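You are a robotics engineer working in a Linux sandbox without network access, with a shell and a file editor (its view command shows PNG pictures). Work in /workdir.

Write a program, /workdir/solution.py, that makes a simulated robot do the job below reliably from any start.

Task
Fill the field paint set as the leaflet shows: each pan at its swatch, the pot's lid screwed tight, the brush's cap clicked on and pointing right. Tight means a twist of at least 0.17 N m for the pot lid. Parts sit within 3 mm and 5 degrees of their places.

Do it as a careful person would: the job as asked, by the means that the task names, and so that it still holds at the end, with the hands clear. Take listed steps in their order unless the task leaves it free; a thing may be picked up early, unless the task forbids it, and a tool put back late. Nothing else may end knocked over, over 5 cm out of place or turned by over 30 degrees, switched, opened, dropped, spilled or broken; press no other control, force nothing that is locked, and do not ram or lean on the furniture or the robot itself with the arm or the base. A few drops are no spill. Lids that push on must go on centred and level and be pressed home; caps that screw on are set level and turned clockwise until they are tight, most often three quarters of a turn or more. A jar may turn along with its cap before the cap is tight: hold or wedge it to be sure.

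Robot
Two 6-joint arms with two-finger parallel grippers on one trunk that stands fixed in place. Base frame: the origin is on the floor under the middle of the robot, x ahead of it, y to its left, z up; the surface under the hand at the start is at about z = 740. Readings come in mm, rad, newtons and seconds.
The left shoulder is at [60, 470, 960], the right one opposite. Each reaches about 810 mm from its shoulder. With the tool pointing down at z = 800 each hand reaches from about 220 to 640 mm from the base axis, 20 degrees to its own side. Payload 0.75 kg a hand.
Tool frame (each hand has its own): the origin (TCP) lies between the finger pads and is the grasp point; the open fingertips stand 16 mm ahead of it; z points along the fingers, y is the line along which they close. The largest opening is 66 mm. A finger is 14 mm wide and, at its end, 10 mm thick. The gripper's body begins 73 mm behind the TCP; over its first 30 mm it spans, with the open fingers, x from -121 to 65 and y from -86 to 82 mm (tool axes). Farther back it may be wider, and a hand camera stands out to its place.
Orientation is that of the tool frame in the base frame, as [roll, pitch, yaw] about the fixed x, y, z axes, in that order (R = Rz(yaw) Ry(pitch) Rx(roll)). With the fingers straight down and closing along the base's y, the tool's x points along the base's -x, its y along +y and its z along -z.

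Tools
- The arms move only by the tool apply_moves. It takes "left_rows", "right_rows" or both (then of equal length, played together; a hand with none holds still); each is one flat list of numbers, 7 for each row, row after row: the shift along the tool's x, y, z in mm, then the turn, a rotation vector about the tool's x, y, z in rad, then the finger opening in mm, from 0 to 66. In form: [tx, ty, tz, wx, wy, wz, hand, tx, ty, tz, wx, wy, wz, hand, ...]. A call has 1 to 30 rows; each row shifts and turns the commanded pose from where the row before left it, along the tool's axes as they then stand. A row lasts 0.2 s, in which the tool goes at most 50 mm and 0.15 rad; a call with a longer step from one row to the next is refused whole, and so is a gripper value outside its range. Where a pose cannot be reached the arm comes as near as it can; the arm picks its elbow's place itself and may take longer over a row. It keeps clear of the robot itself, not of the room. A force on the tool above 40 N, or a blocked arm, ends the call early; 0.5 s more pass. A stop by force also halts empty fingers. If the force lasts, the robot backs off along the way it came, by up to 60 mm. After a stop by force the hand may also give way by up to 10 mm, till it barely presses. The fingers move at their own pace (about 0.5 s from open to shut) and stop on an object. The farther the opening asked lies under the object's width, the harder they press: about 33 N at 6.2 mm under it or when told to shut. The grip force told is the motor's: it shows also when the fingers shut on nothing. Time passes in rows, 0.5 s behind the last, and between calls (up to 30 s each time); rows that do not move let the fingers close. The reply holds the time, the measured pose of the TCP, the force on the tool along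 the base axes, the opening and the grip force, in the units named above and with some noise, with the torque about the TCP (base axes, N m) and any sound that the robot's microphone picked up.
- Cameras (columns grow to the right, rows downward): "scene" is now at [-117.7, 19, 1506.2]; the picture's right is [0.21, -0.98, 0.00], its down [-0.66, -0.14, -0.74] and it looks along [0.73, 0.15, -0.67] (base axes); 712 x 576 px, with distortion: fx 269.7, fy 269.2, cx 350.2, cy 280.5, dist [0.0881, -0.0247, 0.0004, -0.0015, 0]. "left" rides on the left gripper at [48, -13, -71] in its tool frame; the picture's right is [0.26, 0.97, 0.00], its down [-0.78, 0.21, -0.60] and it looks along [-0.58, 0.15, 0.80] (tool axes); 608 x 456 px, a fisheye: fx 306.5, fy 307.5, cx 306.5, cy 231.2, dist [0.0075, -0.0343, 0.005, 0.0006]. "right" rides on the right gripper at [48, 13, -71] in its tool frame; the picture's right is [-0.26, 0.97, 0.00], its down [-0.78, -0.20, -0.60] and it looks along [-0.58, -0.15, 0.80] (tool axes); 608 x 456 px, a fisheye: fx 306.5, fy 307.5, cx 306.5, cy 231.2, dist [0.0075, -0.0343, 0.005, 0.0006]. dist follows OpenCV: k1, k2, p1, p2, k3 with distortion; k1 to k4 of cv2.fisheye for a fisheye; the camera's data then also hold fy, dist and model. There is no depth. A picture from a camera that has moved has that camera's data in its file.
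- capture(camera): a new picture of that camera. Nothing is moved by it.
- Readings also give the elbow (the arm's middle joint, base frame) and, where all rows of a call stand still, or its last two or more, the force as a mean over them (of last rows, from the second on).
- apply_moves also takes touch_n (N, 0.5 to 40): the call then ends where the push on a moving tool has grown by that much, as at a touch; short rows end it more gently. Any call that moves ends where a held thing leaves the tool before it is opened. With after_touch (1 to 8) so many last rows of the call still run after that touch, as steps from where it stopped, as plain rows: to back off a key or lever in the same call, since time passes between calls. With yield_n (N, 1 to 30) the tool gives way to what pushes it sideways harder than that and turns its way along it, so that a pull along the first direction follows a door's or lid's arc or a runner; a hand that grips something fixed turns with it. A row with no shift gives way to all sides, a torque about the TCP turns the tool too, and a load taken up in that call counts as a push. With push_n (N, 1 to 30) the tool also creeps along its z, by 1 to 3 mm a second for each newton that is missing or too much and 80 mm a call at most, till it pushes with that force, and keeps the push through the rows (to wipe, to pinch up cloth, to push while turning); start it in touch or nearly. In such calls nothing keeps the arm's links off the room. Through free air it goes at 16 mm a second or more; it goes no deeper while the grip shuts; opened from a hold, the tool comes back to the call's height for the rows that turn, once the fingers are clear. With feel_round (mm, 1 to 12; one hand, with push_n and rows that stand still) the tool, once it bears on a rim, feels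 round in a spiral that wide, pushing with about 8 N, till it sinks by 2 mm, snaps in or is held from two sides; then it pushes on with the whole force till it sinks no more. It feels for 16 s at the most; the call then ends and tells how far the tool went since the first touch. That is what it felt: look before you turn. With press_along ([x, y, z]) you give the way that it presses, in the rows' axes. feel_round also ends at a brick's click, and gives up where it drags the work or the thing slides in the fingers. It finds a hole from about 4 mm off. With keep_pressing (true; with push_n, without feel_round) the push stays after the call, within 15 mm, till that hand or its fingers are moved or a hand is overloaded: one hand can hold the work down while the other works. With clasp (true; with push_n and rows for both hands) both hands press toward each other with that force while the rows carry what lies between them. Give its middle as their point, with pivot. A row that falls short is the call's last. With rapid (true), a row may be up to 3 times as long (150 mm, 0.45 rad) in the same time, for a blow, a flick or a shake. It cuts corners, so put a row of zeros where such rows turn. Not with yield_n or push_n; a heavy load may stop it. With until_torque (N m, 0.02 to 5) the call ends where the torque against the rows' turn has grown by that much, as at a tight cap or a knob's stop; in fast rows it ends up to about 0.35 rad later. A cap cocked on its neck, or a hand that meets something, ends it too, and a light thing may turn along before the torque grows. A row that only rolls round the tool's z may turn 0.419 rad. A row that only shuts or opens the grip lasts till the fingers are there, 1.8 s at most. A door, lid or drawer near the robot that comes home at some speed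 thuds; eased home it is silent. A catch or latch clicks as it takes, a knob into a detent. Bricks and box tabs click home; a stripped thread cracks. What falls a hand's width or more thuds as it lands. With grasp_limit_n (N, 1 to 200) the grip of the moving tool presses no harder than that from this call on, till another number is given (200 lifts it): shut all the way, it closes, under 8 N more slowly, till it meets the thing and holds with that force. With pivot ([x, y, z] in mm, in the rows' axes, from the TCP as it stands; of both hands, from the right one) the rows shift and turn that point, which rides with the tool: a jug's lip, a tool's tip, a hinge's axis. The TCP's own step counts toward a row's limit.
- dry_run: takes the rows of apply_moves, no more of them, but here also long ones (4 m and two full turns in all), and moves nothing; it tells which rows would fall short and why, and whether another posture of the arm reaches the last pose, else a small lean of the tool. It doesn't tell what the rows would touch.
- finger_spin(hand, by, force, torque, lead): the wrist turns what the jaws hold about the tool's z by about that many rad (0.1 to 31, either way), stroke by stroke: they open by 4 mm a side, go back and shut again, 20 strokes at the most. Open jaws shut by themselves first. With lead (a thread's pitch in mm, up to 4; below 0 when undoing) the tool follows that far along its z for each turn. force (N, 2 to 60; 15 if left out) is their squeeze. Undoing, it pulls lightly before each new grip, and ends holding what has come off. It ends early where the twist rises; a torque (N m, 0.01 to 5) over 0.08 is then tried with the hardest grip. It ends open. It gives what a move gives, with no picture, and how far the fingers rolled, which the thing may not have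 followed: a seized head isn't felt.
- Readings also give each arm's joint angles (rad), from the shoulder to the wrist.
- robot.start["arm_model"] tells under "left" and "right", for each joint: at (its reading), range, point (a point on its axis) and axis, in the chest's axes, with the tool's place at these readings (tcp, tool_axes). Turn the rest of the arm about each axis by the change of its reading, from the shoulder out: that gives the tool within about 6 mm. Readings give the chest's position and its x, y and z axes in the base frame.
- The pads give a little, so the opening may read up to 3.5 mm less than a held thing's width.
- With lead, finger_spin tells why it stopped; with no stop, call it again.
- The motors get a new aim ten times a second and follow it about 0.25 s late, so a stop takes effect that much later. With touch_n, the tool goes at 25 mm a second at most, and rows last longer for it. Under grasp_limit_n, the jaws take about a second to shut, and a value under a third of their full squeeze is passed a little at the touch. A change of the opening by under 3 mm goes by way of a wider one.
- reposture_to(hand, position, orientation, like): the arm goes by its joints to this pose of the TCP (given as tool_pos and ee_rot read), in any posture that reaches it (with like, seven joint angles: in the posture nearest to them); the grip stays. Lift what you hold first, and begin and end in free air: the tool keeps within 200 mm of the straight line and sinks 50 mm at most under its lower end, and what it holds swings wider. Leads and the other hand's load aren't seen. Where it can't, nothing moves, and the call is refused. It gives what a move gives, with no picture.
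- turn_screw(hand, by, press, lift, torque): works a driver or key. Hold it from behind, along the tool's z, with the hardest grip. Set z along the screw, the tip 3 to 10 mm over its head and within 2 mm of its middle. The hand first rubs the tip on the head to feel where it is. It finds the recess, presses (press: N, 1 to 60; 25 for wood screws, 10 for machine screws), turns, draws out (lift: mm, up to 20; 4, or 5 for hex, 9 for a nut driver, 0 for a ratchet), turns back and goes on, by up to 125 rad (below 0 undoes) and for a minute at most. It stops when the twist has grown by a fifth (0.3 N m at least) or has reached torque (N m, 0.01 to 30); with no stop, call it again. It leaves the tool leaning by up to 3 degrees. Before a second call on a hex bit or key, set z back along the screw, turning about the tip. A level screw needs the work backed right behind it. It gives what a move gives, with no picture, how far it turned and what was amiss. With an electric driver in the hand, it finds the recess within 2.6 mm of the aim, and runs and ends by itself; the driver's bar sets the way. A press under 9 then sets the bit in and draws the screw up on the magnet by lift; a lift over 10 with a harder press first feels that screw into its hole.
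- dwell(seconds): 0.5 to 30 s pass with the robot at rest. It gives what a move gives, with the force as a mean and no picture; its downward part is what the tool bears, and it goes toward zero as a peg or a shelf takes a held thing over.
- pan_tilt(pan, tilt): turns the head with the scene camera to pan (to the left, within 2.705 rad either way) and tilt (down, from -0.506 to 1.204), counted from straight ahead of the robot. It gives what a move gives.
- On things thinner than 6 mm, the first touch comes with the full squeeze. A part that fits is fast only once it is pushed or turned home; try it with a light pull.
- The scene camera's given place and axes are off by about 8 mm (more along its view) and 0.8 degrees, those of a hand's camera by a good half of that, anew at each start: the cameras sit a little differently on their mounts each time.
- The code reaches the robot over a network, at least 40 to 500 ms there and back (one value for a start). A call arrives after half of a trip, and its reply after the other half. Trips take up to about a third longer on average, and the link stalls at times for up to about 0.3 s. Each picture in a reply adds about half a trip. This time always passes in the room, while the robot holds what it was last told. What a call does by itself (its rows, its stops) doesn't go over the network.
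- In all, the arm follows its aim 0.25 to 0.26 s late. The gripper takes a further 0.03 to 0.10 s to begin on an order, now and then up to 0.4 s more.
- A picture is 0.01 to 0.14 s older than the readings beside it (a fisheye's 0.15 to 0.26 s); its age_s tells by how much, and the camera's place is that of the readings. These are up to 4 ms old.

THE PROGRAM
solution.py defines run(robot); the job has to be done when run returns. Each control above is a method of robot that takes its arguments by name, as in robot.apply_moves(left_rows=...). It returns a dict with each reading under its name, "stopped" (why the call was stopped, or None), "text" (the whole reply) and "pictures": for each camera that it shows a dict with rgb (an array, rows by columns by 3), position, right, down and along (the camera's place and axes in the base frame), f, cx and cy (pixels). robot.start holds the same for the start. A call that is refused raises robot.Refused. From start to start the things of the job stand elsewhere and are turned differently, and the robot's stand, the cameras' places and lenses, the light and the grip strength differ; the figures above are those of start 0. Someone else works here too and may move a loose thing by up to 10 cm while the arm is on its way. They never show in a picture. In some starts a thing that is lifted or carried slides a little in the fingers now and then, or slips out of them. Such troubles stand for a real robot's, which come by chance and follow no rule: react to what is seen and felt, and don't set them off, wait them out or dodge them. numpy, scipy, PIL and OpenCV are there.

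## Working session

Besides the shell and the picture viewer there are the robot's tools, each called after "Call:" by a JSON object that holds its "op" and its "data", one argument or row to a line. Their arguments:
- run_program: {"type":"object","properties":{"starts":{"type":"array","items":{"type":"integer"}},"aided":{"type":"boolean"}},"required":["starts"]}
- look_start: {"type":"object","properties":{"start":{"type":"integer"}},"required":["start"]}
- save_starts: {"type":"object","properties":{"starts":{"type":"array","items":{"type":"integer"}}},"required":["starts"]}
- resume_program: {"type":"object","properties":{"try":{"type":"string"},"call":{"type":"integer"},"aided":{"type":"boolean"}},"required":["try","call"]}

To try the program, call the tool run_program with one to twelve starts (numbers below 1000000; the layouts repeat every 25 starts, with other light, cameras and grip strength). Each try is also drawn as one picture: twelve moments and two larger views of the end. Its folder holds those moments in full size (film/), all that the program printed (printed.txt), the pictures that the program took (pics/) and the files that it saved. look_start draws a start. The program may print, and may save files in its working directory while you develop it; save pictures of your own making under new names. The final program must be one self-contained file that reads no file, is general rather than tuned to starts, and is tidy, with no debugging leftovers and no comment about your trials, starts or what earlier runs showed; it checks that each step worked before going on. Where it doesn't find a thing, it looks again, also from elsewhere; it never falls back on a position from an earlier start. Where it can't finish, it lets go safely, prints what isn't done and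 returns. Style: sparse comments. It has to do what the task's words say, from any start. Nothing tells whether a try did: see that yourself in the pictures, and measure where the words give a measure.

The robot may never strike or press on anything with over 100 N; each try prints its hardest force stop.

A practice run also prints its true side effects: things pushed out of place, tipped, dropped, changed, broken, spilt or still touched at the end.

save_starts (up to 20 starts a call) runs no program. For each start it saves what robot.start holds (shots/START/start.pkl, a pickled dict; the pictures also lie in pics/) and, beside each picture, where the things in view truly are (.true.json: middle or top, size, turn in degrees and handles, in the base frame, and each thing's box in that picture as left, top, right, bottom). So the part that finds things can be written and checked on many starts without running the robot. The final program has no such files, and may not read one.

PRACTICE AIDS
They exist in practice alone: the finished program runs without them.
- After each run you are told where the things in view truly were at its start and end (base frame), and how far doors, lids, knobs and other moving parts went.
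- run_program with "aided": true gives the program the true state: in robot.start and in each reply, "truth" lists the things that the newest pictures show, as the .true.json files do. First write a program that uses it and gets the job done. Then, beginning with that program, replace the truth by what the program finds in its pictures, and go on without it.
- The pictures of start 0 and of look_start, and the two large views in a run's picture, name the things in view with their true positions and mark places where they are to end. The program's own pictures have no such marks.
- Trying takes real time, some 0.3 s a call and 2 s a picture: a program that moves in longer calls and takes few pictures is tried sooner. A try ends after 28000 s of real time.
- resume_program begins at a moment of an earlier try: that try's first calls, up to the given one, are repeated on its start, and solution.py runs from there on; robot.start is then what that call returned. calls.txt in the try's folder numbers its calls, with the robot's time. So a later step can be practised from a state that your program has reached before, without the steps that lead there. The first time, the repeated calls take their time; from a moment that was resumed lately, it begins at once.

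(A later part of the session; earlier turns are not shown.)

```bash
cd /workdir/dev; cat src/g_job.py | sed -n 1,380p
```

```text
# ---------------------------------------------------------------- the job

SPOTS = grid_of(x=range(240, 661, 30), y=range(-420, 481, 30), z=[MAT_Z + 10])[:, :3]
MIDDLE = np.array([400.0, 0, MAT_Z])
# Swing, lean and roll in degrees, and distance, of the views from which an arm is calibrated.
SURVEY = [(0, 0, 0, 260), (50, 10, 10, 210), (-50, 15, -10, 210), (0, 25, 0, 170), (20, -5, -15, 190)]
PATIENCE = 16
INSET = 2.2
SQUEEZE = 14.0
TIGHT = 0.215
SIDE_GRIP = frame((14, 0, -6), pointing(0, np.pi / 2))
STANDOFF = frame((0, 0, -100))


class Job:
    def __init__(self, robot):
        self.arms = [Arm(robot, side) for side in ('left', 'right')]
        self.scene = Scene(self.arms)
        self.sightings, self.searches, self.goal = [], -1, None

    # moving

    def move(self, arm, *poses, **options):
        self.goal = poses[-1]
        arm.go(*poses, **options)
        if arm.stopped:
            raise Trouble(f'the {arm.side} arm was stopped: {arm.stopped}')
        if arm.load and not arm.holding:
            raise Trouble(f'the {arm.load.name} slipped from the hand')

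    def way_to(self, arm, goal):
        """Up, across at the least height at which hand and load are clear, and down."""
        start, best = arm.pose, (-np.inf, [])
        for height in max(start[2, 3], goal[2, 3]) + np.arange(0, 121, 15):
            up, over = (raised(pose, height - pose[2, 3]) for pose in (start, goal))
            q = arm.postures(up)[0] if height > start[2, 3] + 1 else arm.q + arm.offset
            if np.isnan(q).any() or not arm.reaches(over):
                continue
            hands = arm.chain.pose(arm.path(q, over, 12))
            points = [hand_points(hands, max(arm.width, arm.opening))]
            if arm.load:
                points.append(np.array([carry(hand @ arm.load.held, arm.load.hull) for hand in hands]))
            clear = min(12, self.scene.clearances(np.hstack(points).reshape(-1, 3)).min())
            if clear > best[0] + 1:
                best = clear, [pose for pose, end in ((up, start), (over, goal)) if pose[2, 3] > end[2, 3] + 4]
            if clear == 12:
                break
        return best[1] + [goal]

    def travel(self, arm, goal, alone=True):
        if alone:
            self.park(self.other(arm))
        self.move(arm, *self.way_to(arm, goal), pace=24 if arm.load else 36, rest=2)

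    def other(self, arm):
        return self.arms[arm is self.arms[0]]

    def park(self, arm):
        if not alike(arm.pose, arm.home, 40, 0.3):
            self.move(arm, *self.way_to(arm, arm.home), rest=0)

    def aim(self, arm, pose, sideways, upward=3.0):
        """Comes down to a pose, and again if it is missed by more than is allowed."""
        for attempt in range(5):
            self.move(arm, *[raised(pose, 6)] * (attempt > 0), pose, pace=8)
            miss = (arm.pose[:3, 3] - pose[:3, 3]) / (1 + 0.1 * attempt)
            say('    aim', arm.pose[:3, 3] - pose[:3, 3], rotvec(arm.pose @ inv(pose)) / DEG)  #dev
            if norm(miss[:2]) < sideways and abs(miss[2]) < upward:
                break

    # looking

    def look(self, arm):
        view = arm.look()
        if arm.load:
            self.see_load(view)
        return view

    def lookouts(self, arms, near, earlier=()):
        """Views of the table, outward from a point, till all of it has been shown."""
        self.searches += 1
        swing, spots, last = (0, 40 * DEG, -40 * DEG)[self.searches % 3], SPOTS, None
        for view in earlier:
            spots = spots[~view.shows(spots)]
        while len(spots):
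            gain = (norm(spots[:, None] - spots, axis=2) < 100).sum(1)
            worth = np.array([np.log(gain) - norm(spots - near, axis=1) / 150 + 0.7 * (arm is last)
                              - np.maximum(0, -spots[:, 1] * arm.outward / 40) for arm in arms])
            which, best = np.unravel_index(worth.argmax(), worth.shape)
            if gain.max() < 5:
                return
            last, spot = arms[which], spots[best]
            spots = spots[norm(spots - spot, axis=1) > 45]
            pose = last.viewpoint(spot, 230, swing)
            if pose is not None:
                self.travel(last, pose)
                view = self.look(last)
                spots = spots[~view.shows(spots)] if len(spots) else spots
                yield view

    def calibrate(self, arm, album):
        """Learns how the arm and its camera truly stand from several views of the base, which go into the album."""
        views = []
        for swing, lean, roll, distance in SURVEY:
            point = self.scene.base[:3, 3] + (0, 20 * arm.outward, 0)
            pose = arm.viewpoint(point, distance, swing * arm.outward * DEG, lean * DEG, roll * arm.outward * DEG)
            if pose is not None:
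                self.travel(arm, pose)
                views.append(arm.look())
        if len(views) < 3 or not arm.find_fingers(views):
            return False
        album += views
        fits = [(view, find_base(view, self.scene.base)) for view in (arm.view(v.picture, v.q, v.width) for v in views)]
        fresh = [(arm, view.q, inv(view.pose) @ fit.pose) for view, fit in fits if fit]
        self.sightings += fresh
        if len(fresh) < 3:
            return False
        calibrate(self.arms, self.sightings)
        say('calib', len(fresh), arm.offset / DEG)  #dev
        self.scene.base = arm.chain.pose(fresh[-1][1] + arm.offset) @ arm.mount @ fresh[-1][2]
        return True

    def set_up(self):
        scene, views = self.scene, []
        for arm in self.arms:
            for _ in range(3):
                if scene.base is None:
                    self.seek_base([arm])
                if self.calibrate(arm, views):
                    break
                scene.base = None
            else:
                raise Trouble(f'the {arm.side} arm could not be calibrated')
        views = [view.arm.view(view.picture, view.q, view.width) for view in views]
        for view in chain(views, self.lookouts(self.arms, MIDDLE, views)):
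            self.notice(view, [thing for thing in scene.things if thing.seen_from > 220])
            say('missing', [t.name for t in scene.things if t.pose is None])  #dev
            if all(thing.pose is not None for thing in scene.things):
                break
        scene.note_furniture()

    def see_base(self, view):
        scene = self.scene
        guess = None if scene.base is None else flat(*scene.base[:2, 3], BASE_Z, yaw_of(scene.base))
        fit = find_base(view, guess, [thing for thing in scene.standing() if thing.placed])
        if fit:
            say('    base', fit.pose[:3, 3], yaw_of(fit.pose) / DEG, tilt_of(fit.pose) / DEG, float(fit.share), fit.support)  #dev
            scene.move_base(fit.pose)
        return fit is not None

    def seek_base(self, arms):
        near = MIDDLE if self.scene.base is None else self.scene.base[:3, 3]
        if not any(self.see_base(view) for view in self.lookouts(arms, near)):
            raise Trouble('the base was not found')

    def notice(self, view, things):
        """Looks for loose things; a nearer sighting, or a plain one elsewhere, replaces the last."""
        scene = self.scene
        for thing in sorted(things, key=lambda thing: isinstance(thing, Block)):
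            clear = view.blind_to(scene.look_alikes(thing), 0) if isinstance(thing, Block) else view
            fit = None if thing.placed else thing.find(clear, scene.base)
            if fit:
                elsewhere = thing.pose is not None and apart(fit.pose, thing.pose) > 25
                nearer = norm(view.eye - fit.pose[:3, 3]) < thing.seen_from
                if fit.share > min(0.9, thing.share) if elsewhere else nearer:
                    thing.update(fit, view)
        if {scene.eraser, scene.plate} <= set(scene.standing()) and gaps(scene.eraser.pose[:3, 3], scene.plate.box) < 4:
            scene.eraser.lose()

    def spot(self, view, thing):
        """Finds a thing where it was, or else anywhere in the picture."""
        fit = thing.settle(view, thing.pose, self.scene.base, thing.pose[2, 3] - thing.size[2] / 2)
        say('    spot', thing.name, fit.pose[:3, 3], yaw_of(fit.pose) / DEG, tilt_of(fit.pose) / DEG, float(fit.share), float(fit.seen))  #dev
        stayed = fit.share > 0.85 and fit.seen > 0.7 and alike(fit.pose, thing.pose, 8, np.pi)
        if thing.accepts(view, fit) or stayed and not thing.is_another(view, fit.pose):
            thing.update(fit, view)
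        else:
            thing.lose()
            self.notice(view, [thing])

    def seek(self, thing, *guises):
        """Looks outward from where a thing was last seen, every fourth time over the whole table.

        Gives the clearest guise that it shows in, or itself.
        """
        say('  seek', thing.name, len(guises))  #dev
        thing.searches += 1
        views = self.lookouts(self.arms, MIDDLE if thing.last_seen is None else thing.last_seen)
        for view in islice(views, None if thing.searches % 4 == 1 else 8):
            self.see_base(view)
            self.notice(view, [thing, *guises])
            seen = [guise for guise in guises if guise.pose is not None and guise.share > 0.72]
            if seen:
                say('  found', [(one.size[2], one.pose[:3, 3], float(one.share)) for one in seen])  #dev
                thing.lose()
                return max(seen, key=lambda guise: guise.share)
            if thing.pose is not None:
                return thing
        raise Trouble(f'the {thing.name} was not found')

    def see_load(self, view, *guesses):
        """Finds how the hand holds its load, and blanks the load out of the view."""
        thing = view.arm.load
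        fit = max((thing.fit_in_hand(view, held) for held in guesses or [thing.held]), key=lambda fit: fit.quality)
        step = inv(view.hand) @ fit.pose @ inv(thing.held)  #dev
        say('    held', step[:3, 3], rotvec(step) / DEG, float(fit.share), float(fit.seen), view.call)  #dev
        note('held', name=thing.name, pose=fit.pose, prior=view.hand @ thing.held)  #dev
        if fit.share < thing.least_held:
            raise Trouble(f'the {thing.name} was not made out in the hand')
        thing.held = inv(view.hand) @ fit.pose
        view.free = view.without([carry(fit.pose, thing.solid)], 4)

    def sits(self, view, thing):
        """Whether the picture shows the thing in its place."""
        seat = self.scene.base @ thing.seat
        fits = [thing.fit(view, seat @ outcome, thing.leeway, (5, 4, 3, 2, 2)) for outcome in thing.outcomes()]
        fit = max(fits, key=lambda fit: fit.quality + 0.04 * thing.fits_in(inv(seat) @ fit.pose))
        off = inv(seat) @ fit.pose
        say('  sits', thing.name, off[:3, 3], rotvec(off) / DEG, float(fit.share), float(fit.seen), view.call)  #dev
        note('sits', name=thing.name, pose=fit.pose, prior=seat)  #dev
        thing.pose, thing.last_seen = fit.pose, fit.pose[:3, 3]
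        clear = fit.share > thing.clarity and fit.seen > 0.4
        thing.placed = clear and thing.fits_in(off) and not thing.is_another(view, fit.pose)
        return thing.placed

    # handling

    def hover_over(self, thing):
        """Brings a hand over a thing, till a look from there changes nothing in the plan."""
        scene, looked = self.scene, None
        for _ in range(6):
            if thing.pose is None:
                self.seek(thing)
            if thing.two_faced and not thing.front_seen:
                self.find_front(thing)
            cost, arm, grip, rest = scene.plan(thing)
            if cost > HOPELESS:
                thing.lose()
                raise Trouble(f'no way was found to bring the {thing.name} to its place')
            say('  plan', thing.name, arm.side, cost, 'lean', slant(grip) / DEG, 'skew', thing.skew(grip), rest if rest is None else rest[:2, 3])  #dev
            hover = raised(thing.pose @ grip, HOVER)
            if arm is looked and alike(arm.pose, hover, 14, 0.17):
                return arm, grip, rest
            arm.opening = OPEN
            self.travel(arm, hover)
            view = arm.look()
            if on_base(scene.base, thing.pose):
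                self.see_base(view)
            self.spot(view, thing)
            self.notice(view, [other for other in scene.pans if other is not thing])
            looked = None if thing.pose is None else arm
        raise Trouble(f'the {thing.name} was not seen at rest')

    def take(self, arm, thing, grip):
        goal, width = thing.pose @ grip, thing.widths(grip)
        arm.opening = min(OPEN, thing.spans(grip) + PLAY)
        self.move(arm, raised(goal, thing.size[2] - thing.bite + 8), pace=14, rest=0)
        self.move(arm, goal, pace=6, touching=True)
        if arm.pose[2, 3] < goal[2, 3] + 5 and (apart(arm.pose, goal) > 2 or abs(arm.pose[2, 3] - goal[2, 3]) > 1.3):
            self.move(arm, raised(goal, 6), pace=8, rest=0)
            self.aim(arm, goal, 2, 1.3)
        say('    at grip', (inv(goal) @ arm.pose)[:3, 3], arm.pose[2, 3] - goal[2, 3], arm.force)  #dev
        if arm.pose[2, 3] > goal[2, 3] + 3:
            raise Trouble(f'the fingers did not get down beside the {thing.name}')
        arm.grip(width - SQUEEZE)
        say('    width', arm.width, float(width))  #dev
        if not width - thing.give < arm.width < thing.spans(grip) + 2:
            raise Trouble(f'the fingers did not close on the {thing.name}')
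        found = inv(arm.pose) @ thing.pose
        arm.load, thing.held, thing.placed = thing, thing.squared(found), False
        if thing is self.scene.cap and in_groove(self.scene.base, thing.pose):
            self.move(arm, shifted(arm.pose, self.scene.base[:3, :3] @ (32, 0, 1)), pace=4, touching=True)
        self.move(arm, raised(arm.pose, 25), pace=12, rest=2)
        self.see_load(arm.look(), thing.held, *[found] * int(thing.skew(grip) > 0.1))

    def release(self, arm):
        """Opens the fingers a little, lifts them clear and opens them wide."""
        thing, arm.load = arm.load, None
        opening = thing.widths(inv(thing.held)) + thing.let_go
        thing.pose, thing.held = arm.pose @ thing.held, None
        arm.grip(max(opening, arm.width + thing.let_go))
        self.move(arm, raised(arm.pose, thing.size[2] - thing.bite + 8), pace=10, rest=0)
        arm.opening = OPEN
        self.move(arm, raised(arm.pose, 20), rest=2)

    def set_down(self, arm, rest=None):
        thing = arm.load
        grip = inv(thing.held)
        if rest is None or self.scene.taking(arm, thing, rest, grip[None])[0] > 30:
            rest = min((self.scene.stopover(thing, arm, grip[None], np.zeros(1), second)
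                        for second in self.arms), key=lambda o: o[0])[2]
        if rest is None:
            rest = thing.pose
        say('  set down', thing.name, rest[:3, 3], yaw_of(rest) / DEG)  #dev
        self.travel(arm, raised(rest @ grip, HOVER))
        self.move(arm, raised(rest @ grip, 3), pace=10)
        self.move(arm, raised(rest @ grip, -0.5), pace=3, touching=True)
        self.release(arm)
        thing.pose, thing.last_seen = rest, rest[:3, 3]
        self.spot(arm.look(), thing)

    def line_up(self, arm):
        """Brings the load over its place, till a look from there changes nothing. Gives its way in, or None."""
        scene, thing, looked = self.scene, arm.load, False
        for _ in range(5):
            costs, choices = scene.seating(arm, thing, inv(thing.held)[None], from_here=True)
            if costs[0] > HOPELESS / 2:
                break
            thing.turned, way = choices[0]
            hover = self.hand_for(thing, thing.waiting(way))
            if looked and alike(arm.pose, hover, 10, 0.15):
                return way
            self.travel(arm, hover)
            looked = self.see_base(self.look(arm))
            if not looked:
                self.seek_base([arm])
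        return None

    def hand_for(self, thing, pose):
        """The hand's pose that gives its load this pose in the base."""
        return self.scene.base @ pose @ thing.turned @ inv(thing.held)

    def load_pose(self, arm):
        return inv(self.scene.base) @ arm.pose @ arm.load.held @ inv(arm.load.turned)

    def headroom(self, hand, opening):
        """How far the hand's lowest point is above the base's top."""
        return carry(inv(self.scene.base), hand_points(hand[None], opening)[0])[:, 2].min()

    def insert(self, arm, way):
        """Dips a corner of the load into its hollow, slides that against the walls and lets go."""
        thing = arm.load
        self.aim(arm, self.hand_for(thing, thing.tipped(way, INSET, -2)), 1.5)
        home, inward = carry(thing.tipped(way, 0, DEPTH), thing.corner(way)), np.r_[way, -1]

        def goal(pose, beyond):
            hand = self.hand_for(thing, pose)
            hand = raised(hand, max(0, 1 - self.headroom(hand, arm.width)))
            return shifted(hand, self.scene.base[:3, :3] @ (beyond * inward))

        def dip(pose, beyond, pace):
            """Presses on beyond a pose. Gives what the corner then lacks toward the two walls and the floor."""
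            self.move(arm, goal(pose, beyond), pace=pace, touching=True)
            say('    dip', (home - carry(self.load_pose(arm), thing.corner(way))) * inward, arm.force, self.headroom(arm.pose, arm.width))  #dev
            return (home - carry(self.load_pose(arm), thing.corner(way))) * inward

        for press in (0, 2):
            if dip(thing.tipped(way, INSET, 3.5), UP * press, 3)[2] < 2.6:
                break
        slid = thing.tipped(way, 0, 4.3)
        # A shoulder that turns back against its friction would lift the corner out.
        for deeper in (0, 1.5, 3):
            beyond = np.array([1.2, 1.2, press / 2 + deeper])
            if not arm.raises_shoulder(goal(slid, beyond)):
                break
        say('    deeper', deeper)  #dev
        for _ in range(3):
            lack = dip(slid, beyond, 1.5)
            more = np.clip(lack + (0.4, 0.4, -np.clip(lack[:2].max(), 1.2, 2.2)), 0, (2, 2, 1.5))
            if more.max() < 0.3:
                break
            beyond += more
        if (lack < (1.7, 1.7, 2.8)).all():
            self.release(arm)
        else:
            self.move(arm, raised(arm.pose, 15), pace=10)

    def lay(self, arm, way):
        """Lets the brush roll into its groove from just above it."""
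        thing = arm.load
        hand = self.hand_for(thing, thing.arrival(way))
        lowest = self.headroom(hand, arm.width)
        self.aim(arm, raised(hand, 3 - lowest), 1.2)
        self.move(arm, raised(hand, 0.5 - lowest), pace=2, touching=True)
        say('    lay', self.load_pose(arm)[:3, 3], rotvec(self.load_pose(arm)) / DEG)  #dev
        self.release(arm)

    def cover(self, arm, way):
```

```bash
cd /workdir/dev; cat src/g_job.py | sed -n 380,740p
```

```text
    def cover(self, arm, way):
        """Sets the lid level on the pot's neck; where it bears on the rim it is drawn to the middle."""
        lid = arm.load
        on_neck = lid.arrival(way)
        self.aim(arm, self.hand_for(lid, raised(on_neck, 7)), 1.0, 2.0)
        shift = np.array([0, 0, 0.5])
        for _ in range(4):
            self.move(arm, self.hand_for(lid, shifted(on_neck, shift)), pace=2, touching=True)
            miss = self.load_pose(arm)[:3, 3] - on_neck[:3, 3]
            say('    cover', miss, arm.force, self.tru(arm, 'pot'))  #dev
            if miss[2] < 2.3:
                self.release(arm)
                return
            shift[:2] -= 1.5 * unit(miss[:2])
        self.move(arm, raised(arm.pose, 15), pace=10)

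    def slide_on(self, arm, way):
        """Dips the cap's mouth into the groove ahead of the bristles and slides it over them."""
        cap, trim = arm.load, np.zeros(3)
        self.aim(arm, self.hand_for(cap, raised(cap.dipped(cap.slide[0]), 8)), 1.2)
        for gap in cap.slide:
            self.move(arm, self.hand_for(cap, shifted(cap.dipped(gap), trim)), pace=3, touching=True)
            miss = carry(self.load_pose(arm) - cap.dipped(gap), cap.mouth)
            say('    slide', gap, miss, trim, self.tru(arm, 'brush', 'base'))  #dev
            if norm(miss[1:]) > 3.5:
                self.move(arm, shifted(arm.pose, self.scene.base[:3, :3] @ (cap.slide[0] - gap, 0, 1)), pace=4, rest=0)
                self.move(arm, raised(arm.pose, 15), pace=10)
                return
            trim = np.clip(trim - miss * (0, 0.6, 0.7), -4, 4)
        self.release(arm)
        say('    slid', self.tru(arm, 'brush', 'base'))  #dev
        cap.placed = True

    def tru(self, arm, *names):  #dev
        T = arm.reply.get('truth') or []; T = T['things'] if isinstance(T, dict) else T  #dev
        return ' | '.join(f"{t['name'].split()[-1]} {t['centre']} y{t['yaw']:.0f} t{t['tilt']}" for t in T if any(n in t['name'] for n in names))  #dev

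    def inspect(self, arm, *things):
        """Looks from where the hand is for the base, and for the things in their places."""
        view = arm.look()
        found = self.see_base(view.blind_to(things, 4))
        return all([self.sits(view, thing) for thing in things]) and found

    def over_lid(self, arm):
        """Looks at the lid from above with the wrist wound back. Gives the pose that grips it."""
        lid = self.scene.lid

        def grip():
            return arm.wound_back(flat(*lid.pose[:3, 3]) @ lid.grip(0))

        arm.opening = OPEN
        for _ in range(3):
            self.travel(arm, raised(grip(), 30))
            if self.inspect(arm, lid) and apart(arm.pose, grip()) < 10:
                return grip()
        raise Trouble('the lid was not seen on the pot')

    def heard(self, arm):  #dev
        return arm.reply.get('heard', '')  #dev

    def run_down(self):
        """Turns the lid down its thread stroke by stroke, pressing the pot lightly into its hollow."""
        scene, lid = self.scene, self.scene.lid
        arm = min(self.arms, key=lambda arm: scene.seating(arm, lid, lid.grip(0)[None])[0][0])
        met = False
        for _ in range(5):
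            grip = self.over_lid(arm)
            height = carry(inv(scene.base @ lid.seat), lid.pose[:3, 3])[2]
            say('   height', height)  #dev
            if height < 0.7 + met:
                lid.fast = True
                return
            arm.opening = lid.size[0] + PLAY
            self.move(arm, raised(grip, 12), pace=12, rest=0)
            self.aim(arm, grip, 1.2, 1.3)
            arm.grip(lid.size[0] - SQUEEZE)
            if not arm.holding:
                raise Trouble('the fingers did not close on the lid')
            arm.roll(0, 1, rest=4, push_n=10, keep_pressing=True)
            arm.roll(2 * WRIST_TURN, 0.2, until_torque=0.1, push_n=10)
            say('    twist', arm.force, arm.moment, self.tru(arm, 'pot'))  #dev
            met = bool(arm.stopped)
            if met and 'torque' not in arm.stopped:
                raise Trouble(f'the {arm.side} arm was stopped: {arm.stopped}')
            self.move(arm, arm.pose, touching=True)
            arm.grip(lid.size[0] + PLAY)
            self.move(arm, raised(arm.pose, 20), pace=10, rest=0)

    def meeting(self, arm, holder):
        """The pose, aslant, in which one hand can hold the pot's side while the other turns the lid."""
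        poses = np.array([frame((x, y, z), turn(UP * (aside - 90 * holder.outward) * DEG) @ turn((0, 45 * DEG, 0)))
                          for x, y, z, aside in product((350, 410, 470), range(-80, 81, 40), (830, 860), (-15, 0, 15))])
        costs = sum(self.scene.effort(who, poses @ grip, OPEN)
                    for who, grip in ((holder, SIDE_GRIP), (holder, SIDE_GRIP @ STANDOFF), (arm, arm.load.grip(0))))
        say('  meeting', poses[costs.argmin()][:3, 3], costs.min())  #dev
        return poses[costs.argmin()]

    def tighten(self, arm):
        """The other hand holds the pot's body while this one twists the lid tight."""
        pot, holder = arm.load, self.other(arm)
        meeting = self.meeting(arm, holder)
        starts = np.array([meeting @ flat(0, 0, 0, heading * DEG) @ pot.grip(0) for heading in (120, 90, 60, 30)])
        self.travel(arm, starts[np.nanargmax(arm.room_to_roll(starts))])
        self.look(arm)
        grip = frame((arm.pose @ pot.held)[:3, 3], meeting[:3, :3]) @ SIDE_GRIP
        holder.opening = OPEN
        self.travel(holder, grip @ STANDOFF, alone=False)
        try:
            self.move(holder, grip @ frame((0, 0, -42)), pace=16, rest=0)
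            self.move(holder, grip, pace=8)
            holder.grip(pot.size[0] - SQUEEZE)
            say('    holder', (inv(grip) @ holder.pose)[:3, 3], holder.width, holder.force, self.tru(holder, 'pot'))  #dev
            if not pot.size[0] - Pot.give < holder.width < pot.size[0] + 1:
                raise Trouble('the fingers did not close on the pot')
            twists = [0.0]
            while len(twists) < 16 and not pot.fast:
                arm.roll(0.14, 0.08, rest=2)
                twists.append(-arm.pose[:3, 2] @ arm.moment)
                say('    wring', twists[-1], arm.reply[arm.side + '_gripper_force'], arm.reply[holder.side + '_gripper_force'], arm.reply[holder.side + '_gripper_width'], self.tru(arm, 'pot'), self.heard(arm))  #dev
                if arm.stopped:
                    raise Trouble(f'the {arm.side} arm was stopped: {arm.stopped}')
                pot.fast = np.mean(twists[-2:]) > TIGHT
        finally:
            holder.grip(OPEN)
            holder.go(grip @ STANDOFF, pace=16)

    def hold_base(self, arm):
        """Presses the base onto the mat with shut fingers, behind the groove's closed end."""
        scene = self.scene
        holds = np.array([frame((x, GROOVE_Y + 2, 0), pointing(heading, lean))
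                          for x, heading, lean in product((-98, -80), np.arange(16) * np.pi / 8, (0, 10 * DEG))])
        crowding = np.exp((hand_points(holds, 0)[..., 0].max(1) + 25) / 8)
        hold = scene.base @ holds[(scene.effort(arm, raised(scene.base, 12) @ holds, 0) + crowding).argmin()]
        arm.opening = 0.0
        self.travel(arm, raised(hold, 30))
        self.move(arm, raised(hold, 4), pace=8, rest=0)
        self.move(arm, raised(hold, -9), pace=3, touching=True)
        say('    hold', carry(inv(scene.base), arm.pose[:3, 3]), arm.force, self.tru(arm, 'base'))  #dev
        if abs(self.headroom(arm.pose, 0)) > 4:
            raise Trouble('the base could not be held')

    def click_on(self):
        """One hand holds the base while the other pushes the cap along the groove till it snaps."""
        scene, cap = self.scene, self.scene.cap

        def behind(x, y=0.0, z=0.0):
            """Shut fingers just above the base and behind the cap, when that is x from its place."""
            return scene.base @ cap.seat @ frame((cap.size[0] / 2 + 7 + x, y, z + 1), pointing(np.pi, 10 * DEG))

        stroke = np.array([behind(40, 0, 20), behind(-15, 0, 20)])
        arm = min(self.arms, key=lambda arm: scene.effort(arm, stroke, 0).sum())
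        holder = self.other(arm)
        self.hold_base(holder)
        arm.opening = OPEN
        self.travel(arm, behind(-10, 0, 60), alone=False)
        self.inspect(arm, scene.brush, cap)
        if not (scene.brush.placed and cap.placed):
            raise Trouble('the cap was not seen in line with the brush')
        gap = carry(inv(scene.base @ cap.seat), cap.pose[:3, 3])[0]
        arm.opening = 0.0
        self.move(arm, behind(gap + 9, 0, 40), behind(gap + 9, 0, 15), pace=10, rest=0)
        self.aim(arm, behind(gap + 9), 1.5, 1.0)
        trim, arm.sounds = np.zeros(2), ''
        for x in [x for x in (16, 8) if x < gap + 9] + list(range(3, -24, -2)):
            self.move(arm, behind(x, *trim), pace=3, touching=True)
            off = (arm.pose - behind(0))[:3, 3] @ scene.base[:3, :3]
            say('    push', x, off, trim, arm.force @ scene.base[:3, :3], self.tru(arm, 'brush', 'base'), arm.sounds)  #dev
            trim = np.clip(trim - 0.6 * off[1:], -6, 6)
            if 'snap' in arm.sounds or norm(arm.force) > 31:
                break
        self.move(arm, behind(off[0] + 12), behind(off[0] + 20, 0, 35), pace=8, rest=0)
        cap.fast = 'snap' in arm.sounds
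        self.move(holder, raised(holder.pose, 30), pace=10)
        arm.opening = holder.opening = OPEN
        if not cap.fast:
            raise Trouble('the cap did not snap on')

    def look_closely(self, point, angles):
        """A near view of a point, by the arm and from the heading and lean that come easiest."""
        options = []
        for arm in self.arms:
            poses = np.array([arm.facing(point, distance, pointing(*angle))
                              for angle, distance in product(angles, (135, 150))])
            costs = self.scene.effort(arm, poses, OPEN) + arm.detour(poses) + [0, 0.5] * len(angles)
            options.append((costs.min(), arm, poses[costs.argmin()]))
        cost, arm, pose = min(options, key=lambda option: option[0])
        if cost > HOPELESS:
            raise Trouble(f'no hand can look closely at {point.round()}')
        arm.opening = OPEN
        self.travel(arm, pose)
        return arm.look()

    def find_front(self, thing):
        """Looks at a thing along its x to tell its front from its back."""
        for _ in range(3):
            if thing.pose is None:
                self.seek(thing)
            headings = [yaw_of(thing.pose) + end + aside for end, aside in product((0, np.pi), (0, -0.3, 0.3))]
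            view = self.look_closely(thing.pose[:3, 3], [(heading, 30 * DEG) for heading in headings])
            self.spot(view, thing)
            toward = None if thing.pose is None else unit(carry(inv(thing.pose), view.eye))[0]
            if toward is not None and abs(toward) > 0.5:
                if thing.shows_front(view, np.sign(toward)) == (toward > 0):
                    thing.pose = thing.pose @ flat(0, 0, 0, np.pi)
                thing.front_seen = True
                return
        raise Trouble(f'the front of the {thing.name} was not made out')

    def bring(self, thing):
        """One go at a thing: it ends in its place, or lies where it is easier to take."""
        scene = self.scene
        arm, grip, rest = self.hover_over(thing)
        self.take(arm, thing, grip)
        if isinstance(thing, ShutPot) and not thing.fast:
            self.tighten(arm)
        if isinstance(thing, Fallen) and rest is None:
            spin, way = scene.seating(arm, thing, inv(thing.held)[None], from_here=True)[1][0]
            rest = scene.base @ way @ spin
        put = {scene.lid: self.cover, scene.brush: self.lay, scene.cap: self.slide_on}.get(thing, self.insert)
        for _ in range(3 * (rest is None and (thing is not scene.cap or scene.brush.placed))):
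            way = self.line_up(arm)
            if way is None:
                thing.misses[arm.side] += 1
                break
            put(arm, way)
            if not arm.load:
                if not thing.placed:
                    self.inspect(arm, thing)
                return
        self.set_down(arm, rest)

    def regain(self, pan):
        """Looks for a lost pan; if it has fallen over, it is rolled a quarter turn toward paint side up."""
        found = self.seek(pan, *map(Fallen, Fallen.sizes))
        if found is not pan:
            try:
                self.bring(found)
            finally:
                pan.lose()
                pan.last_seen = found.last_seen

    def recover(self):
        """Frees both hands and lifts them clear."""
        for arm in self.arms:
            thing = arm.load
            if thing and arm.holding:
                try:
                    self.move(arm, raised(arm.pose, 20), pace=10)
                    self.set_down(arm)
                except Trouble as trouble:
                    print(trouble)
            if arm.load:
                thing.last_seen, arm.load = arm.pose[:3, 3], None
                thing.lose()
            if arm.pose[2, 3] < BASE_Z + 50:
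                if arm.width > 3:
                    arm.grip(arm.width + 6)
                arm.go(raised(arm.pose, 35), pace=12)
            arm.opening = OPEN

    def work_on(self, thing):
        """The next step toward a thing's place; a brush that has left its own is first freed of the cap."""
        scene = self.scene
        fasten = {scene.lid: self.run_down, scene.cap: self.click_on}.get(thing)
        if thing in (scene.brush, scene.cap) and not scene.brush.placed:
            capped = scene.cap in scene.standing() and in_groove(scene.base, scene.cap.pose)
            self.bring(scene.cap if capped else scene.brush)
        elif thing in scene.pans and thing.pose is None:
            self.regain(thing)
        elif thing.placed and fasten:
            fasten()
        else:
            self.bring(thing)

    def place(self, thing):
        for _ in range(12):
            if thing.done or thing.searches > PATIENCE:
                break
            say('==', thing.name)  #dev
            try:
                self.work_on(thing)
            except Trouble as trouble:
                say('  TROUBLE', trouble)  #dev
                thing.trouble = trouble
                self.scene.shunned.append(self.goal)
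                self.recover()
        self.scene.shunned.clear()
        return thing.done

    def fill(self):
        """Puts in, in the leaflet's order, whatever is not yet in."""
        scene = self.scene
        for thing in scene.pans + [scene.eraser, scene.plate]:
            self.place(thing)
        if self.place(scene.pot) and scene.lid in scene.things and self.place(scene.lid):
            scene.pot = scene.join(scene.pot, ShutPot())
            self.place(scene.pot)
        if self.place(scene.brush) and scene.cap in scene.things and self.place(scene.cap):
            scene.brush = scene.join(scene.brush, CappedBrush())

    def check(self):
        """Looks the set over from near by; what is not seen in its place from any of three sides counts as out."""
        scene = self.scene
        doubtful = [thing for thing in scene.things if thing.placed]
        while doubtful:
            thing = doubtful[0]
            for heading in (0, 55, -55):
                group = [other.pose[:3, 3] for other in doubtful
                         if apart(other.pose, thing.pose) < (10 if heading else 75)]
                angles = [((heading + aside) * DEG, lean * DEG)
                          for aside, lean in product((0, 20, -20), (0, 12, 24, 36))]
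                view = self.look_closely(np.mean(group, 0), angles)
                if self.see_base(view):
                    doubtful = [other for other in doubtful if not self.confirms(view, other)]
                else:
                    self.seek_base([view.arm])
                if thing not in doubtful:
                    break
            else:
                thing.placed = False
                doubtful.remove(thing)

    def confirms(self, view, thing):
        pose = thing.pose
        if norm(view.eye - pose[:3, 3]) > 168:
            return False
        tall = [other for other in self.scene.standing(thing) if other.size[2] > 20 and apart(other.pose, pose) > 10]
        sits = self.sits(view.blind_to(tall), thing)
        thing.placed, thing.pose = True, thing.pose if sits else pose
        return sits

    def withdraw(self):
        self.recover()
        for arm in self.arms:
            try:
                self.park(arm)
            except Trouble as trouble:
                print(trouble)


def run(robot):
    job = Job(robot)
    try:
        job.set_up()
        for _ in range(3):
            job.fill()
            if any(thing.placed for thing in job.scene.things):
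                job.check()
            if all(thing.done for thing in job.scene.things):
                break
    except Trouble as trouble:
        print(trouble)
    job.withdraw()
    undone = [thing for thing in job.scene.things if not thing.done]
    for thing in undone:
        state = thing.fastening if thing.placed else 'in its place'
        print(f'Not done: the {thing.name} is not {state}.', thing.trouble or '')
    if not undone:
        print('The paint set is filled.')
```

```bash
cd /workdir/dev; sed -n 1,420p src/e_things.py
```

```text
# ---------------------------------------------------------------- the loose things

PIXEL = 1.5
SKEWS = (-26 * DEG, -13 * DEG, 13 * DEG, 26 * DEG)
WAYS = np.array([(-1.0, 1), (-1, -1), (1, 1), (1, -1)])


def level_picture(view, z):
    """The picture as a plan at height z: its logarithm, where it is free, and each pixel's place."""
    spans = [np.arange(max(low, at - 240), min(high, at + 240), PIXEL) for (low, high), at in zip(FIELD, view.eye)]
    places = np.stack(np.meshgrid(*spans, [z]), -1)[:, :, 0]
    if min(places.shape[:2]) < 80:
        return None
    pixels = view.project(places)
    free = view.covers(places) & (sample(view.free, pixels, cv2.INTER_NEAREST) > 0)
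    return (np.log(sample(view.colours, pixels) + 8), free, places) if free.sum() > 1000 else None


def ridges(plan):
    return np.minimum(cv2.morphologyEx(plan[..., 2], cv2.MORPH_TOPHAT, np.ones((5, 5))), 0.2)


def colours_at(view, pose, **spans):
    """Hue, saturation and value of the picture on a grid of a thing's points."""
    colours = sample(view.colours, view.project(carry(pose, grid_of(**spans)[:, :3])))
    return cv2.cvtColor(colours[None] / 255, cv2.COLOR_RGB2HSV)[0].T


def oblongs(view, masks, size):
    """Level poses for the masks' blobs that are about as large as the top of a box, with their share of its length."""
    found = []
    for _, blob in chain(*(blobs(mask & view.free, 25) for mask in masks)):
        border = max(cv2.findContours(blob.astype(np.uint8), cv2.RETR_EXTERNAL, cv2.CHAIN_APPROX_NONE)[0], key=len)
        points = view.on_level(border[:, 0], MAT_Z + size[2])[:, :2].astype(np.float32)
        centre, sides, angle = cv2.minAreaRect(points)
        shares = np.sort(sides) / size[:2]
        pose = flat(*centre, MAT_Z + size[2] / 2, (angle + 90 * (sides[0] > sides[1])) * DEG)
        if (0.6 < shares.min() and shares.max() < 1.27 and cv2.contourArea(points) > 0.65 * np.prod(sides)
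                and all(apart(pose, other) > 3 for other, _ in found)):
            found.append((pose, shares[1]))
    return found


class Thing:
    """A part of the set, with its looks, the ways to hold it and its place in the base.

    period is the turn about z that leaves it the same, or 0 if any does; bite is how far above
    its bottom the fingertips end; headings are those from which the jaws can take it; a
    two-faced thing has a front, at -x, that only a look from the side tells from its back.
    """
    period = likeness = np.pi
    faint, least, clarity, flat_top, bite, rise, let_go = 4.0, 0.72, 0.7, True, 8.5, 3.3, 6.0
    floors, perches, tilts, levelness = (MAT_Z, TABLE_Z, BASE_Z - DEPTH, BASE_Z), (2,), [(0, 0)], 0.12
    slides = (0, 0, 0), (4, 0, 0), (-4, 0, 0), (0, 0, 4), (0, 0, -4), (4, 0, 6), (-4, 0, 6)
    headings, leans = np.arange(4) * np.pi / 2, np.array([-16, -8, 0, 8, 16, 24, 31, 38, 45]) * DEG
    skews, marks, fastening, give, least_held, two_faced = (), (), None, 4.5, 0.55, False
    leeway = 0.7, 0.7, 0.7, 0.015, 0.015, 0.03

    def __init__(self):
        self.pose = self.held = self.last_seen = self.trouble = None
        self.placed, self.fast, self.seen_from, self.share, self.turned = False, False, np.inf, 1.0, np.eye(4)
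        self.misses, self.front_seen, self.searches = {'left': 0, 'right': 0}, False, 0
        if self.name in HOLLOWS:
            self.seat = flat(*HOLLOWS[self.name][:2], self.size[2] / 2 - DEPTH)
            self.room = np.array(HOLLOWS[self.name][2:])

    @property
    def done(self):
        return self.placed and (self.fast or not self.fastening)

    @property
    def solid(self):
        return corners(self.size)

    @cached_property
    def hull(self):
        """Points all over its bounding box."""
        spans = zip('xyz', self.solid.min(0), self.solid.max(0))
        return grid_of(**{axis: np.linspace(low, high, 2 + int((high - low) / 20)) for axis, low, high in spans})[:, :3]

    @property
    def box(self):
        low, high = self.solid.min(0), self.solid.max(0)
        return self.pose @ frame((low + high) / 2), high - low, not self.period

    @property
    def turns(self):
        return np.array([flat(0, 0, 0, yaw) for yaw in np.arange(0, 6.2, self.period or np.pi / 8)])

    def grips(self):
        """Hand poses in the thing's frame; those askew are for what lies far off."""
        angles = list(product(self.headings, self.leans))
        angles += [(heading + skew, lean)
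                   for heading, skew, lean in product(self.headings, self.skews, self.leans[-3:])]
        return np.array([flat(0, 0, 0, heading) @ self.grip(lean) for heading, lean in angles])

    def grip(self, lean):
        return frame((3 * np.tan(lean), 0, self.bite - self.size[2] / 2 + 7 * abs(np.sin(lean))), pointing(0, lean))

    def widths(self, grips):
        return np.where(np.abs(grips[..., 0, 1]) > 0.7, *self.size[:2])

    def spans(self, grips):
        return self.widths(grips) + 25 * self.skew(grips)

    def skew(self, grips):
        return np.abs(grips[..., :2, 1]).min(-1) * bool(self.skews)

    def squared(self, held):
        """Its pose in the hand once the jaws have centred it and turned it to face them."""
        if not self.period:
            held = held @ flat(0, 0, 0, np.arctan2(-held[1, 0], held[1, 1]))
        jaw = held[1, :3]
        face = np.sign(jaw) * (np.abs(jaw) == np.abs(jaw).max())
        return frame(held[:3, 3] * (1, 0, 1), held[:3, :3] @ turn(np.cross(face, jaw)))

    def update(self, fit, view):
        """Takes a new pose, turned as much like the old one as the thing's shape allows."""
        pose, self.share = fit.pose, fit.share
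        if self.pose is not None:
            back = yaw_of(inv(pose) @ self.pose)
            pose = pose @ flat(0, 0, 0, back - wrap(back, self.likeness) if self.period else back)
        self.pose, self.last_seen, self.seen_from = pose, pose[:3, 3], norm(view.eye - pose[:3, 3])

    def lose(self):
        self.pose, self.held, self.seen_from = None, None, np.inf
        self.placed = self.fast = self.front_seen = False

    def corner(self, way):
        return np.r_[(way if self.period else unit(way)) * self.size[:2] / 2, -self.size[2] / 2]

    def tipped(self, way, inset, depth):
        """Its pose in the base, tipped so that a bottom corner leads into the hollow, inset from the walls."""
        lead = self.corner(way)[:2] * 2 / self.size[:2]
        slope = lead * self.rise / self.size[:2]
        rotation = turn((-slope[1], slope[0], 0))
        place = np.r_[self.seat[:2, 3] + lead * (self.room / 2 - inset), -depth]
        return frame(place - rotation @ self.corner(way), rotation)

    def ways(self, scene):
        return WAYS

    def arrival(self, way):
        return self.tipped(way, 0.5, 3.5)

    def waiting(self, way):
        """Its pose in the base while the hand's camera looks for the base."""
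        return raised(self.arrival(way), 24)

    def stations(self, way):
        return [self.arrival(way)]

    def outcomes(self):
        """The poses it may have come to rest in, counted from its place: in it, on top, or with one side on the rim."""
        yield np.eye(4)
        yield from (frame((*2 * way, DEPTH)) for way in WAYS)
        for way in np.vstack([np.eye(3)[:2], -np.eye(3)[:2]]):
            length = self.size @ abs(way)
            low = -way * length / 2 - UP * self.size[2] / 2
            rotation = turn(np.cross(way, UP) * np.arcsin(DEPTH / (length - 1.5)))
            yield frame(low + 2 * way - rotation @ low, rotation)

    def fits_in(self, off):
        """Whether a pose, counted from its place, is near enough."""
        rise = np.ptp(carry(off, corners(self.size * (1, 1, 0)))[:, 2])
        return norm(off[:3, 3]) < 2.5 and rise < 2.7

    def fit_in_hand(self, view, held):
        """Its fit at a pose in the hand, or nearby if it has plainly slid between the pads."""
        best = still = self.fit(view, view.hand @ held, (0.15, 0.15, 0.15, 0.004, 0.004, 0.004), (9, 6, 4, 3, 2, 2))
        jaw = np.abs(held[1, :3])
        for slide in self.slides:
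            if best.share > 0.82:
                break
            fit = self.fit(view, view.hand @ shifted(held, slide), np.r_[2 - 1.5 * jaw, 0.02 + 0.06 * jaw],
                           (10, 7, 4, 3, 2, 2))
            best = max(best, fit, key=lambda f: f.quality + 0.12 * (f is still))
        return best

    def meets(self, scene):
        """The things that the hand may come close to as this one goes in."""
        return [self]

    def awkwardness(self, grips):
        return (np.maximum(0, slant(grips) - 0.35) / 0.12) ** 2 + (self.skew(grips) / 0.07) ** 2

    def fit(self, view, guess, spread, reaches):
        paint_in_hand = isinstance(self, Pan) and self.held is not None
        return Fit(view, self.edges, guess, spread, reaches, view.lit if paint_in_hand else None, faint=self.faint)

    def looks_right(self, view, pose):
        return not self.is_another(view, pose)

    def is_another(self, view, pose):
        """Whether what lies at this pose is plainly something else with the same outline."""
        return False

    def guesses(self, view, base):
        """Where a plan of the picture is most like the thing's pattern."""
        level = level_picture(view, MAT_Z + self.size[2] - 2)
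        if level is None:
            return
        plan, free, places = level
        feature = self.feature(plan).astype(np.float32)
        weight = cv2.blur(free.astype(np.float32), (41, 41)) + 1e-6
        feature = cv2.GaussianBlur(np.where(free, feature, cv2.blur(feature * free, (41, 41)) / weight), (0, 0), 1)
        half = int(norm(self.size[:2]) / 2 / PIXEL) + 7
        x, y = np.meshgrid(*[np.arange(-half, half + 1) * PIXEL] * 2)
        yaws = np.arange(0, np.pi if self.period else 0.01, 5 / self.size.max())
        patterns = [self.pattern(x * np.cos(yaw) + y * np.sin(yaw), y * np.cos(yaw) - x * np.sin(yaw)) for yaw in yaws]
        scores = np.array([cv2.filter2D(feature, -1, pattern.astype(np.float32)) for pattern in patterns])
        best = scores.max(0) * free
        least = 0.35 * best.max()
        for _ in range(6):
            row, column = np.unravel_index(best.argmax(), best.shape)
            guess = flat(*places[row, column, :2], MAT_Z + self.size[2] / 2, yaws[scores[:, row, column].argmax()])
            if best[row, column] > least and self.looks_right(view, guess):
                yield from [guess, guess @ flat(0, 0, 0, np.pi)][:1 + (self.period > np.pi)]
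            cv2.circle(best, (int(column), int(row)), 12, 0, -1)

    def settle(self, view, guess, base, likely):
        """The best fit near a guess: level, preferably on the floor nearest a likely height, or else aslant."""
        top = np.array([0, 0, self.size[2] / 2 * self.flat_top])
        pixel = view.project(carry(guess, top))

        def resting(floor, tilt=(0, 0)):
            rotation = turn(UP * yaw_of(guess)) @ turn((*tilt, 0))
            return frame(view.on_level(pixel, floor + self.size[2] / 2 + top[2]) - rotation @ top, rotation)

        floors = [floor for floor in self.floors if (floor > MAT_Z + 10) == on_base(base, resting(floor))] or [MAT_Z]
        floors.sort(key=lambda floor: abs(floor - likely))
        fits = [self.fit(view, resting(floor), (5, 5, 1.2, 0.008, 0.008, 0.15), (7, 5, 3, 2, 2)) for floor in floors]
        vague = (norm(view.eye - guess[:3, 3]) / 450) ** 2
        level = max(fits, key=lambda fit: fit.quality + vague * (fit is fits[0]))
        if level.quality > 0.85:
            return level
        starts = [*self.leanings(view, guess, base)] + [guess] * int(tilt_of(guess) > 0.1)
        if level.quality > 0.25:
            starts += [resting(np.mean(floors[:2]) + perch, tilt) for perch, tilt in product(self.perches, self.tilts)]
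        fits = [self.fit(view, start, (5, 5, 4, 0.1, 0.1, 0.15), (8, 5, 4, 3, 2, 2)) for start in starts]
        fits = [fit for fit in fits if fit.pose[2, 3] > BASE_Z - DEPTH or not on_base(base, fit.pose)]
        favour = max(self.levelness, vague * self.accepts(view, level))
        return max([level] + fits, key=lambda fit: fit.quality + favour * (fit is level))

    def leanings(self, view, guess, base):
        """The poses about in line of sight with a guess in which it would lean on the nearest side of the base."""
        place = carry(inv(base), guess[:3, 3])[:2]
        side = (np.abs(place) - BASE_SIZE[:2] / 2).argmax()
        outward = base[:3, side] * np.sign(place[side])
        edge, along = base[:3, 3] + outward * BASE_SIZE[side] / 2, np.cross(UP, outward)
        for angle in np.array([22, 33, 44, 55]) * DEG:
            rotation = turn(along * angle) @ turn(UP * yaw_of(guess))
            middle = view.on_level(view.project(guess[:3, 3]), MAT_Z - (self.solid @ rotation[2]).min())
            gap = ((middle - edge) @ rotation[:, 2] - self.size[2] / 2) / np.sin(angle)
            if self.flat_top and abs(gap) < 12:
                yield from (frame(middle - gap * outward + aside * along, rotation) for aside in (0, -6, 6))

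    def accepts(self, view, fit):
        place = fit.pose[:3, 3]
        return (fit.share > self.least and fit.share * fit.seen > self.least - 0.1
                and TABLE_Z - 5 < place[2] < BASE_Z + 50
                and view.covers(place) and self.looks_right(view, fit.pose))

    def find(self, view, base):
        """The fit of the thing wherever this picture shows it, or None."""
        fits = [self.settle(view, guess, base, self.floors[0]) for guess in self.guesses(view, base)]
        return max((fit for fit in fits if self.accepts(view, fit)),
                   key=lambda fit: fit.quality * fit.seen, default=None)


def contrast(inside, around):
    """A pattern that sums to the difference between two regions."""
    around = around & ~inside
    return inside / inside.sum() - around / around.sum()


class Pan(Thing):
    size = np.array([19.0, 30.0, 13.0])
    faint, clarity, skews = 12.0, 0.87, SKEWS

    def __init__(self, colour):
        self.name, self.colour = f'{colour} pan', colour
        lack = 1.1 - cv2.cvtColor(np.float32([[(HUES[colour], 0.85, 0.85)]]), cv2.COLOR_HSV2RGB)[0, 0]
        self.marks = rectangle(0, 0, 6.5, 17.05, 28.05, lack / lack.sum(), step=1.5)
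        super().__init__()

    def ways(self, scene):
        """Toward a filled neighbour, so that the raised side hangs over an empty slot."""
        after = scene.pans[scene.pans.index(self) + 1:][:1]
        return WAYS[2:] if after and after[0].placed else WAYS[:2]

    def awkwardness(self, grips):
        return super().awkwardness(grips) + 4 * (self.widths(grips) < 25)

    def edges(self, eye):
        return self.marks

    def is_another(self, view, pose):
        """Another paint, or an empty hollow, which lacks the white rim."""
        hue, saturation, _ = colours_at(view, pose, x=(-4, 0, 4), y=(-9, -3, 3, 9), z=[6.5])
        nearest = np.abs(wrap(hue[:, None] - list(HUES.values()), 360)).argmin(1)
        rims = view.project(carry(pose, [self.marks[:, :3] * (1 + out / 17, 1 + out / 28, 1) for out in (1, 2.5)]))
        white = np.percentile(sample(view.colours, rims).min(2).max(0), 65) / 255 / view.brightness
        return white < 0.45 or np.mean((nearest != list(HUES).index(self.colour)) & (saturation > 0.5)) > 0.6

    def fit_in_hand(self, view, held):
        """Blur makes the paint look smaller and so farther off: the distance counts only after a plain slide."""
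        fit = super().fit_in_hand(view, held)
        ray, back = unit(fit.pose[:3, 3] - view.eye), (view.hand @ held - fit.pose)[:3, 3]
        if norm(np.cross(ray, back)) < 2.2:
            fit.pose = shifted(fit.pose, ray * (back @ ray))
        return fit

    def guesses(self, view, base):
        """Patches of its paint, less the swatches, which are shorter; a patch that touches one is parted from it."""
        paint = view.paints[self.colour].astype(np.uint8)
        parted = cv2.morphologyEx(paint, cv2.MORPH_OPEN, cv2.getStructuringElement(cv2.MORPH_ELLIPSE, (11, 11)))
        for mask, farthest in ((paint, np.inf), (parted, 45)):
            for guess, length in oblongs(view, [mask], self.size):
                below = view.on_level(view.project(carry(guess, (0, 0, 6.5))), BASE_Z)
                if 7 * (length < 0.83) < norm(carry(base, SWATCHES) - below, axis=1).min() < farthest:
                    yield guess


class Block(Thing):
    """A plain grey or white box with rounded edges."""
    rounding = 2.0

    def edges(self, eye):
        top = rectangle(0, 0, self.size[2] / 2 - 0.45 * self.rounding, *(self.size[:2] - 0.2), DARKER, step=2, trim=2.5)
        near = (np.cross(top[:, 3:6], UP) * unit(eye - top[:, :3])).sum(1) > 0.08
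        return np.vstack([outline(corners(self.size - 2 * self.rounding), eye, self.rounding), top[near]])

    def guesses(self, view, base):
        """Grey patches that are smooth within an edge."""
        smooth = np.log(cv2.GaussianBlur(view.colours, (0, 0), 1.0) + 8)
        slope = norm([cv2.Sobel(smooth, -1, *order, scale=1 / 8) for order in ((1, 0), (0, 1))], axis=(0, 3))
        masks = [(np.ptp(smooth, axis=-1) < 0.4) & (slope < limit) for limit in (0.012, 0.018, 0.027, 0.04, 0.06)]
        return [guess for guess, _ in oblongs(view, masks, self.size) if view.covers(guess[:3, 3])]


class Fallen(Block):
    """A pan on its face, side or end, with a white top; its x runs away from a side that bears the paint."""
    name, period, rounding, least, least_held = 'fallen pan', 2 * np.pi, 1.3, 0.64, 0
    sizes, slides, levelness = Pan.size[np.array([(0, 1, 2), (2, 1, 0), (2, 0, 1)])], (), 0.28
    leans, skews = np.array([-37, -30, -23, -10, 0, 10, 22, 31, 38, 45]) * DEG, SKEWS
    two_faced, roll = True, frame(rotation=turn((0, 75 * DEG, 0)))

    def __init__(self, size):
        self.size, self.bite = size, max(3, size[2] / 2 - 6)
        if size[2] == size.min():
            self.period, self.two_faced = np.pi, False
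        super().__init__()

    def ways(self, scene):
        """Free places on the mat, in the base's frame, with the pan rolled far enough to settle on its next face."""
        spots = scene.spare_places(self)
        spots = spots[np.argsort(norm(spots - scene.base[:3, 3], axis=1))[:20:4]]
        height = MAT_Z - carry(self.roll, self.solid)[:, 2].min()
        return [inv(scene.base) @ flat(*spot[:2], height, yaw) @ self.roll
                for spot, yaw in product(spots, np.arange(8) * np.pi / 4)]

    def arrival(self, way):
        return way

    def shows_front(self, view, end):
        face = colours_at(view, self.pose, x=[end * self.size[0] / 2], y=(-5, 0, 5), z=(-4, 0, 4))
        say('paint', float(np.median(face[1])))  #dev
        return np.median(face[1]) > 0.42

    def looks_right(self, view, pose):
        _, saturation, value = colours_at(view, pose, x=(-3, 0, 3), y=(-6, 0, 6), z=[self.size[2] / 2])
        return saturation.max() < 0.3 and value.min() > 0.6 * view.brightness


class Eraser(Block):
    name, size = 'eraser', np.array([24.0, 35.8, 14.0])
    clarity, skews, rise = 0.63, SKEWS, 4.0
    tilts = [(0.42, 0), (-0.42, 0), (0, 0.42), (0, -0.42)]

    def looks_right(self, view, pose):
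        _, saturation, value = colours_at(view, pose, x=(-6, 0, 6), y=(-11, -4, 4, 11), z=[7])
        colours = [np.log(sample(view.image, view.project(carry(pose, ring(0, 0, 7, radius)[:, :3]))) + 8)
                   for radius in (7, 30)]
        blueness = [np.median(colour[:, 2] - colour[:, 1]) for colour in colours]
        return np.median(saturation) < 0.28 and value.std() < 0.07 * value.mean() and blueness[0] > blueness[1] + 0.035


class Plate(Thing):
    name, size = 'mixing plate', np.array([85.0, 48.0, 14.0])
    perches, tilts = (2, 22), [(0.15, 0), (-0.15, 0), (0, 0.2), (0, -0.2)]
    headings, skews, rise, least_held = (0, np.pi), SKEWS[1:3], 4.0, 0.45
    marks = np.vstack([rectangle(0, 0, 7, 79.1, 42.3, BRIGHTER, trim=5)]
                      + [line((x + 1.4 * side, -21 * side, 3.9), (x + 1.4 * side, 21 * side, 3.9), DARKER, trim=3)
                         for x in (-14, 14) for side in (1, -1)])
    shell = (corners((76.5, 39.5, 0))[::2, None] + drum((5.7, 3), (-5.7, 2.1))[::3]).reshape(-1, 3)
    feature = staticmethod(ridges)

    def edges(self, eye):
        return np.vstack([self.marks, outline(self.shell, eye, 1.3, step=3)])

    def grips(self):
        """Where its sides are blocked, the fingers go into the outer wells and take it by the two ribs."""
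        ribs = [flat(0, 0, -3.5, heading * DEG) @ self.grip(lean)
                for heading, lean in product((90, -90), self.leans[:-2])]
        return np.vstack([super().grips(), ribs])

    def widths(self, grips):
        return np.where(np.abs(grips[..., 0, 1]) > 0.7, 30.8, self.size[1])

    def awkwardness(self, grips):
        return super().awkwardness(grips) + 8 * (self.widths(grips) < 40)

    @staticmethod
    def pattern(x, y):
        whole = (abs(x) < 44) & (abs(y) < 25.5)
        return contrast(whole & ((abs(x) > 38) | (abs(y) > 19.5) | (abs(abs(x) - 14) < 3)), whole)
```

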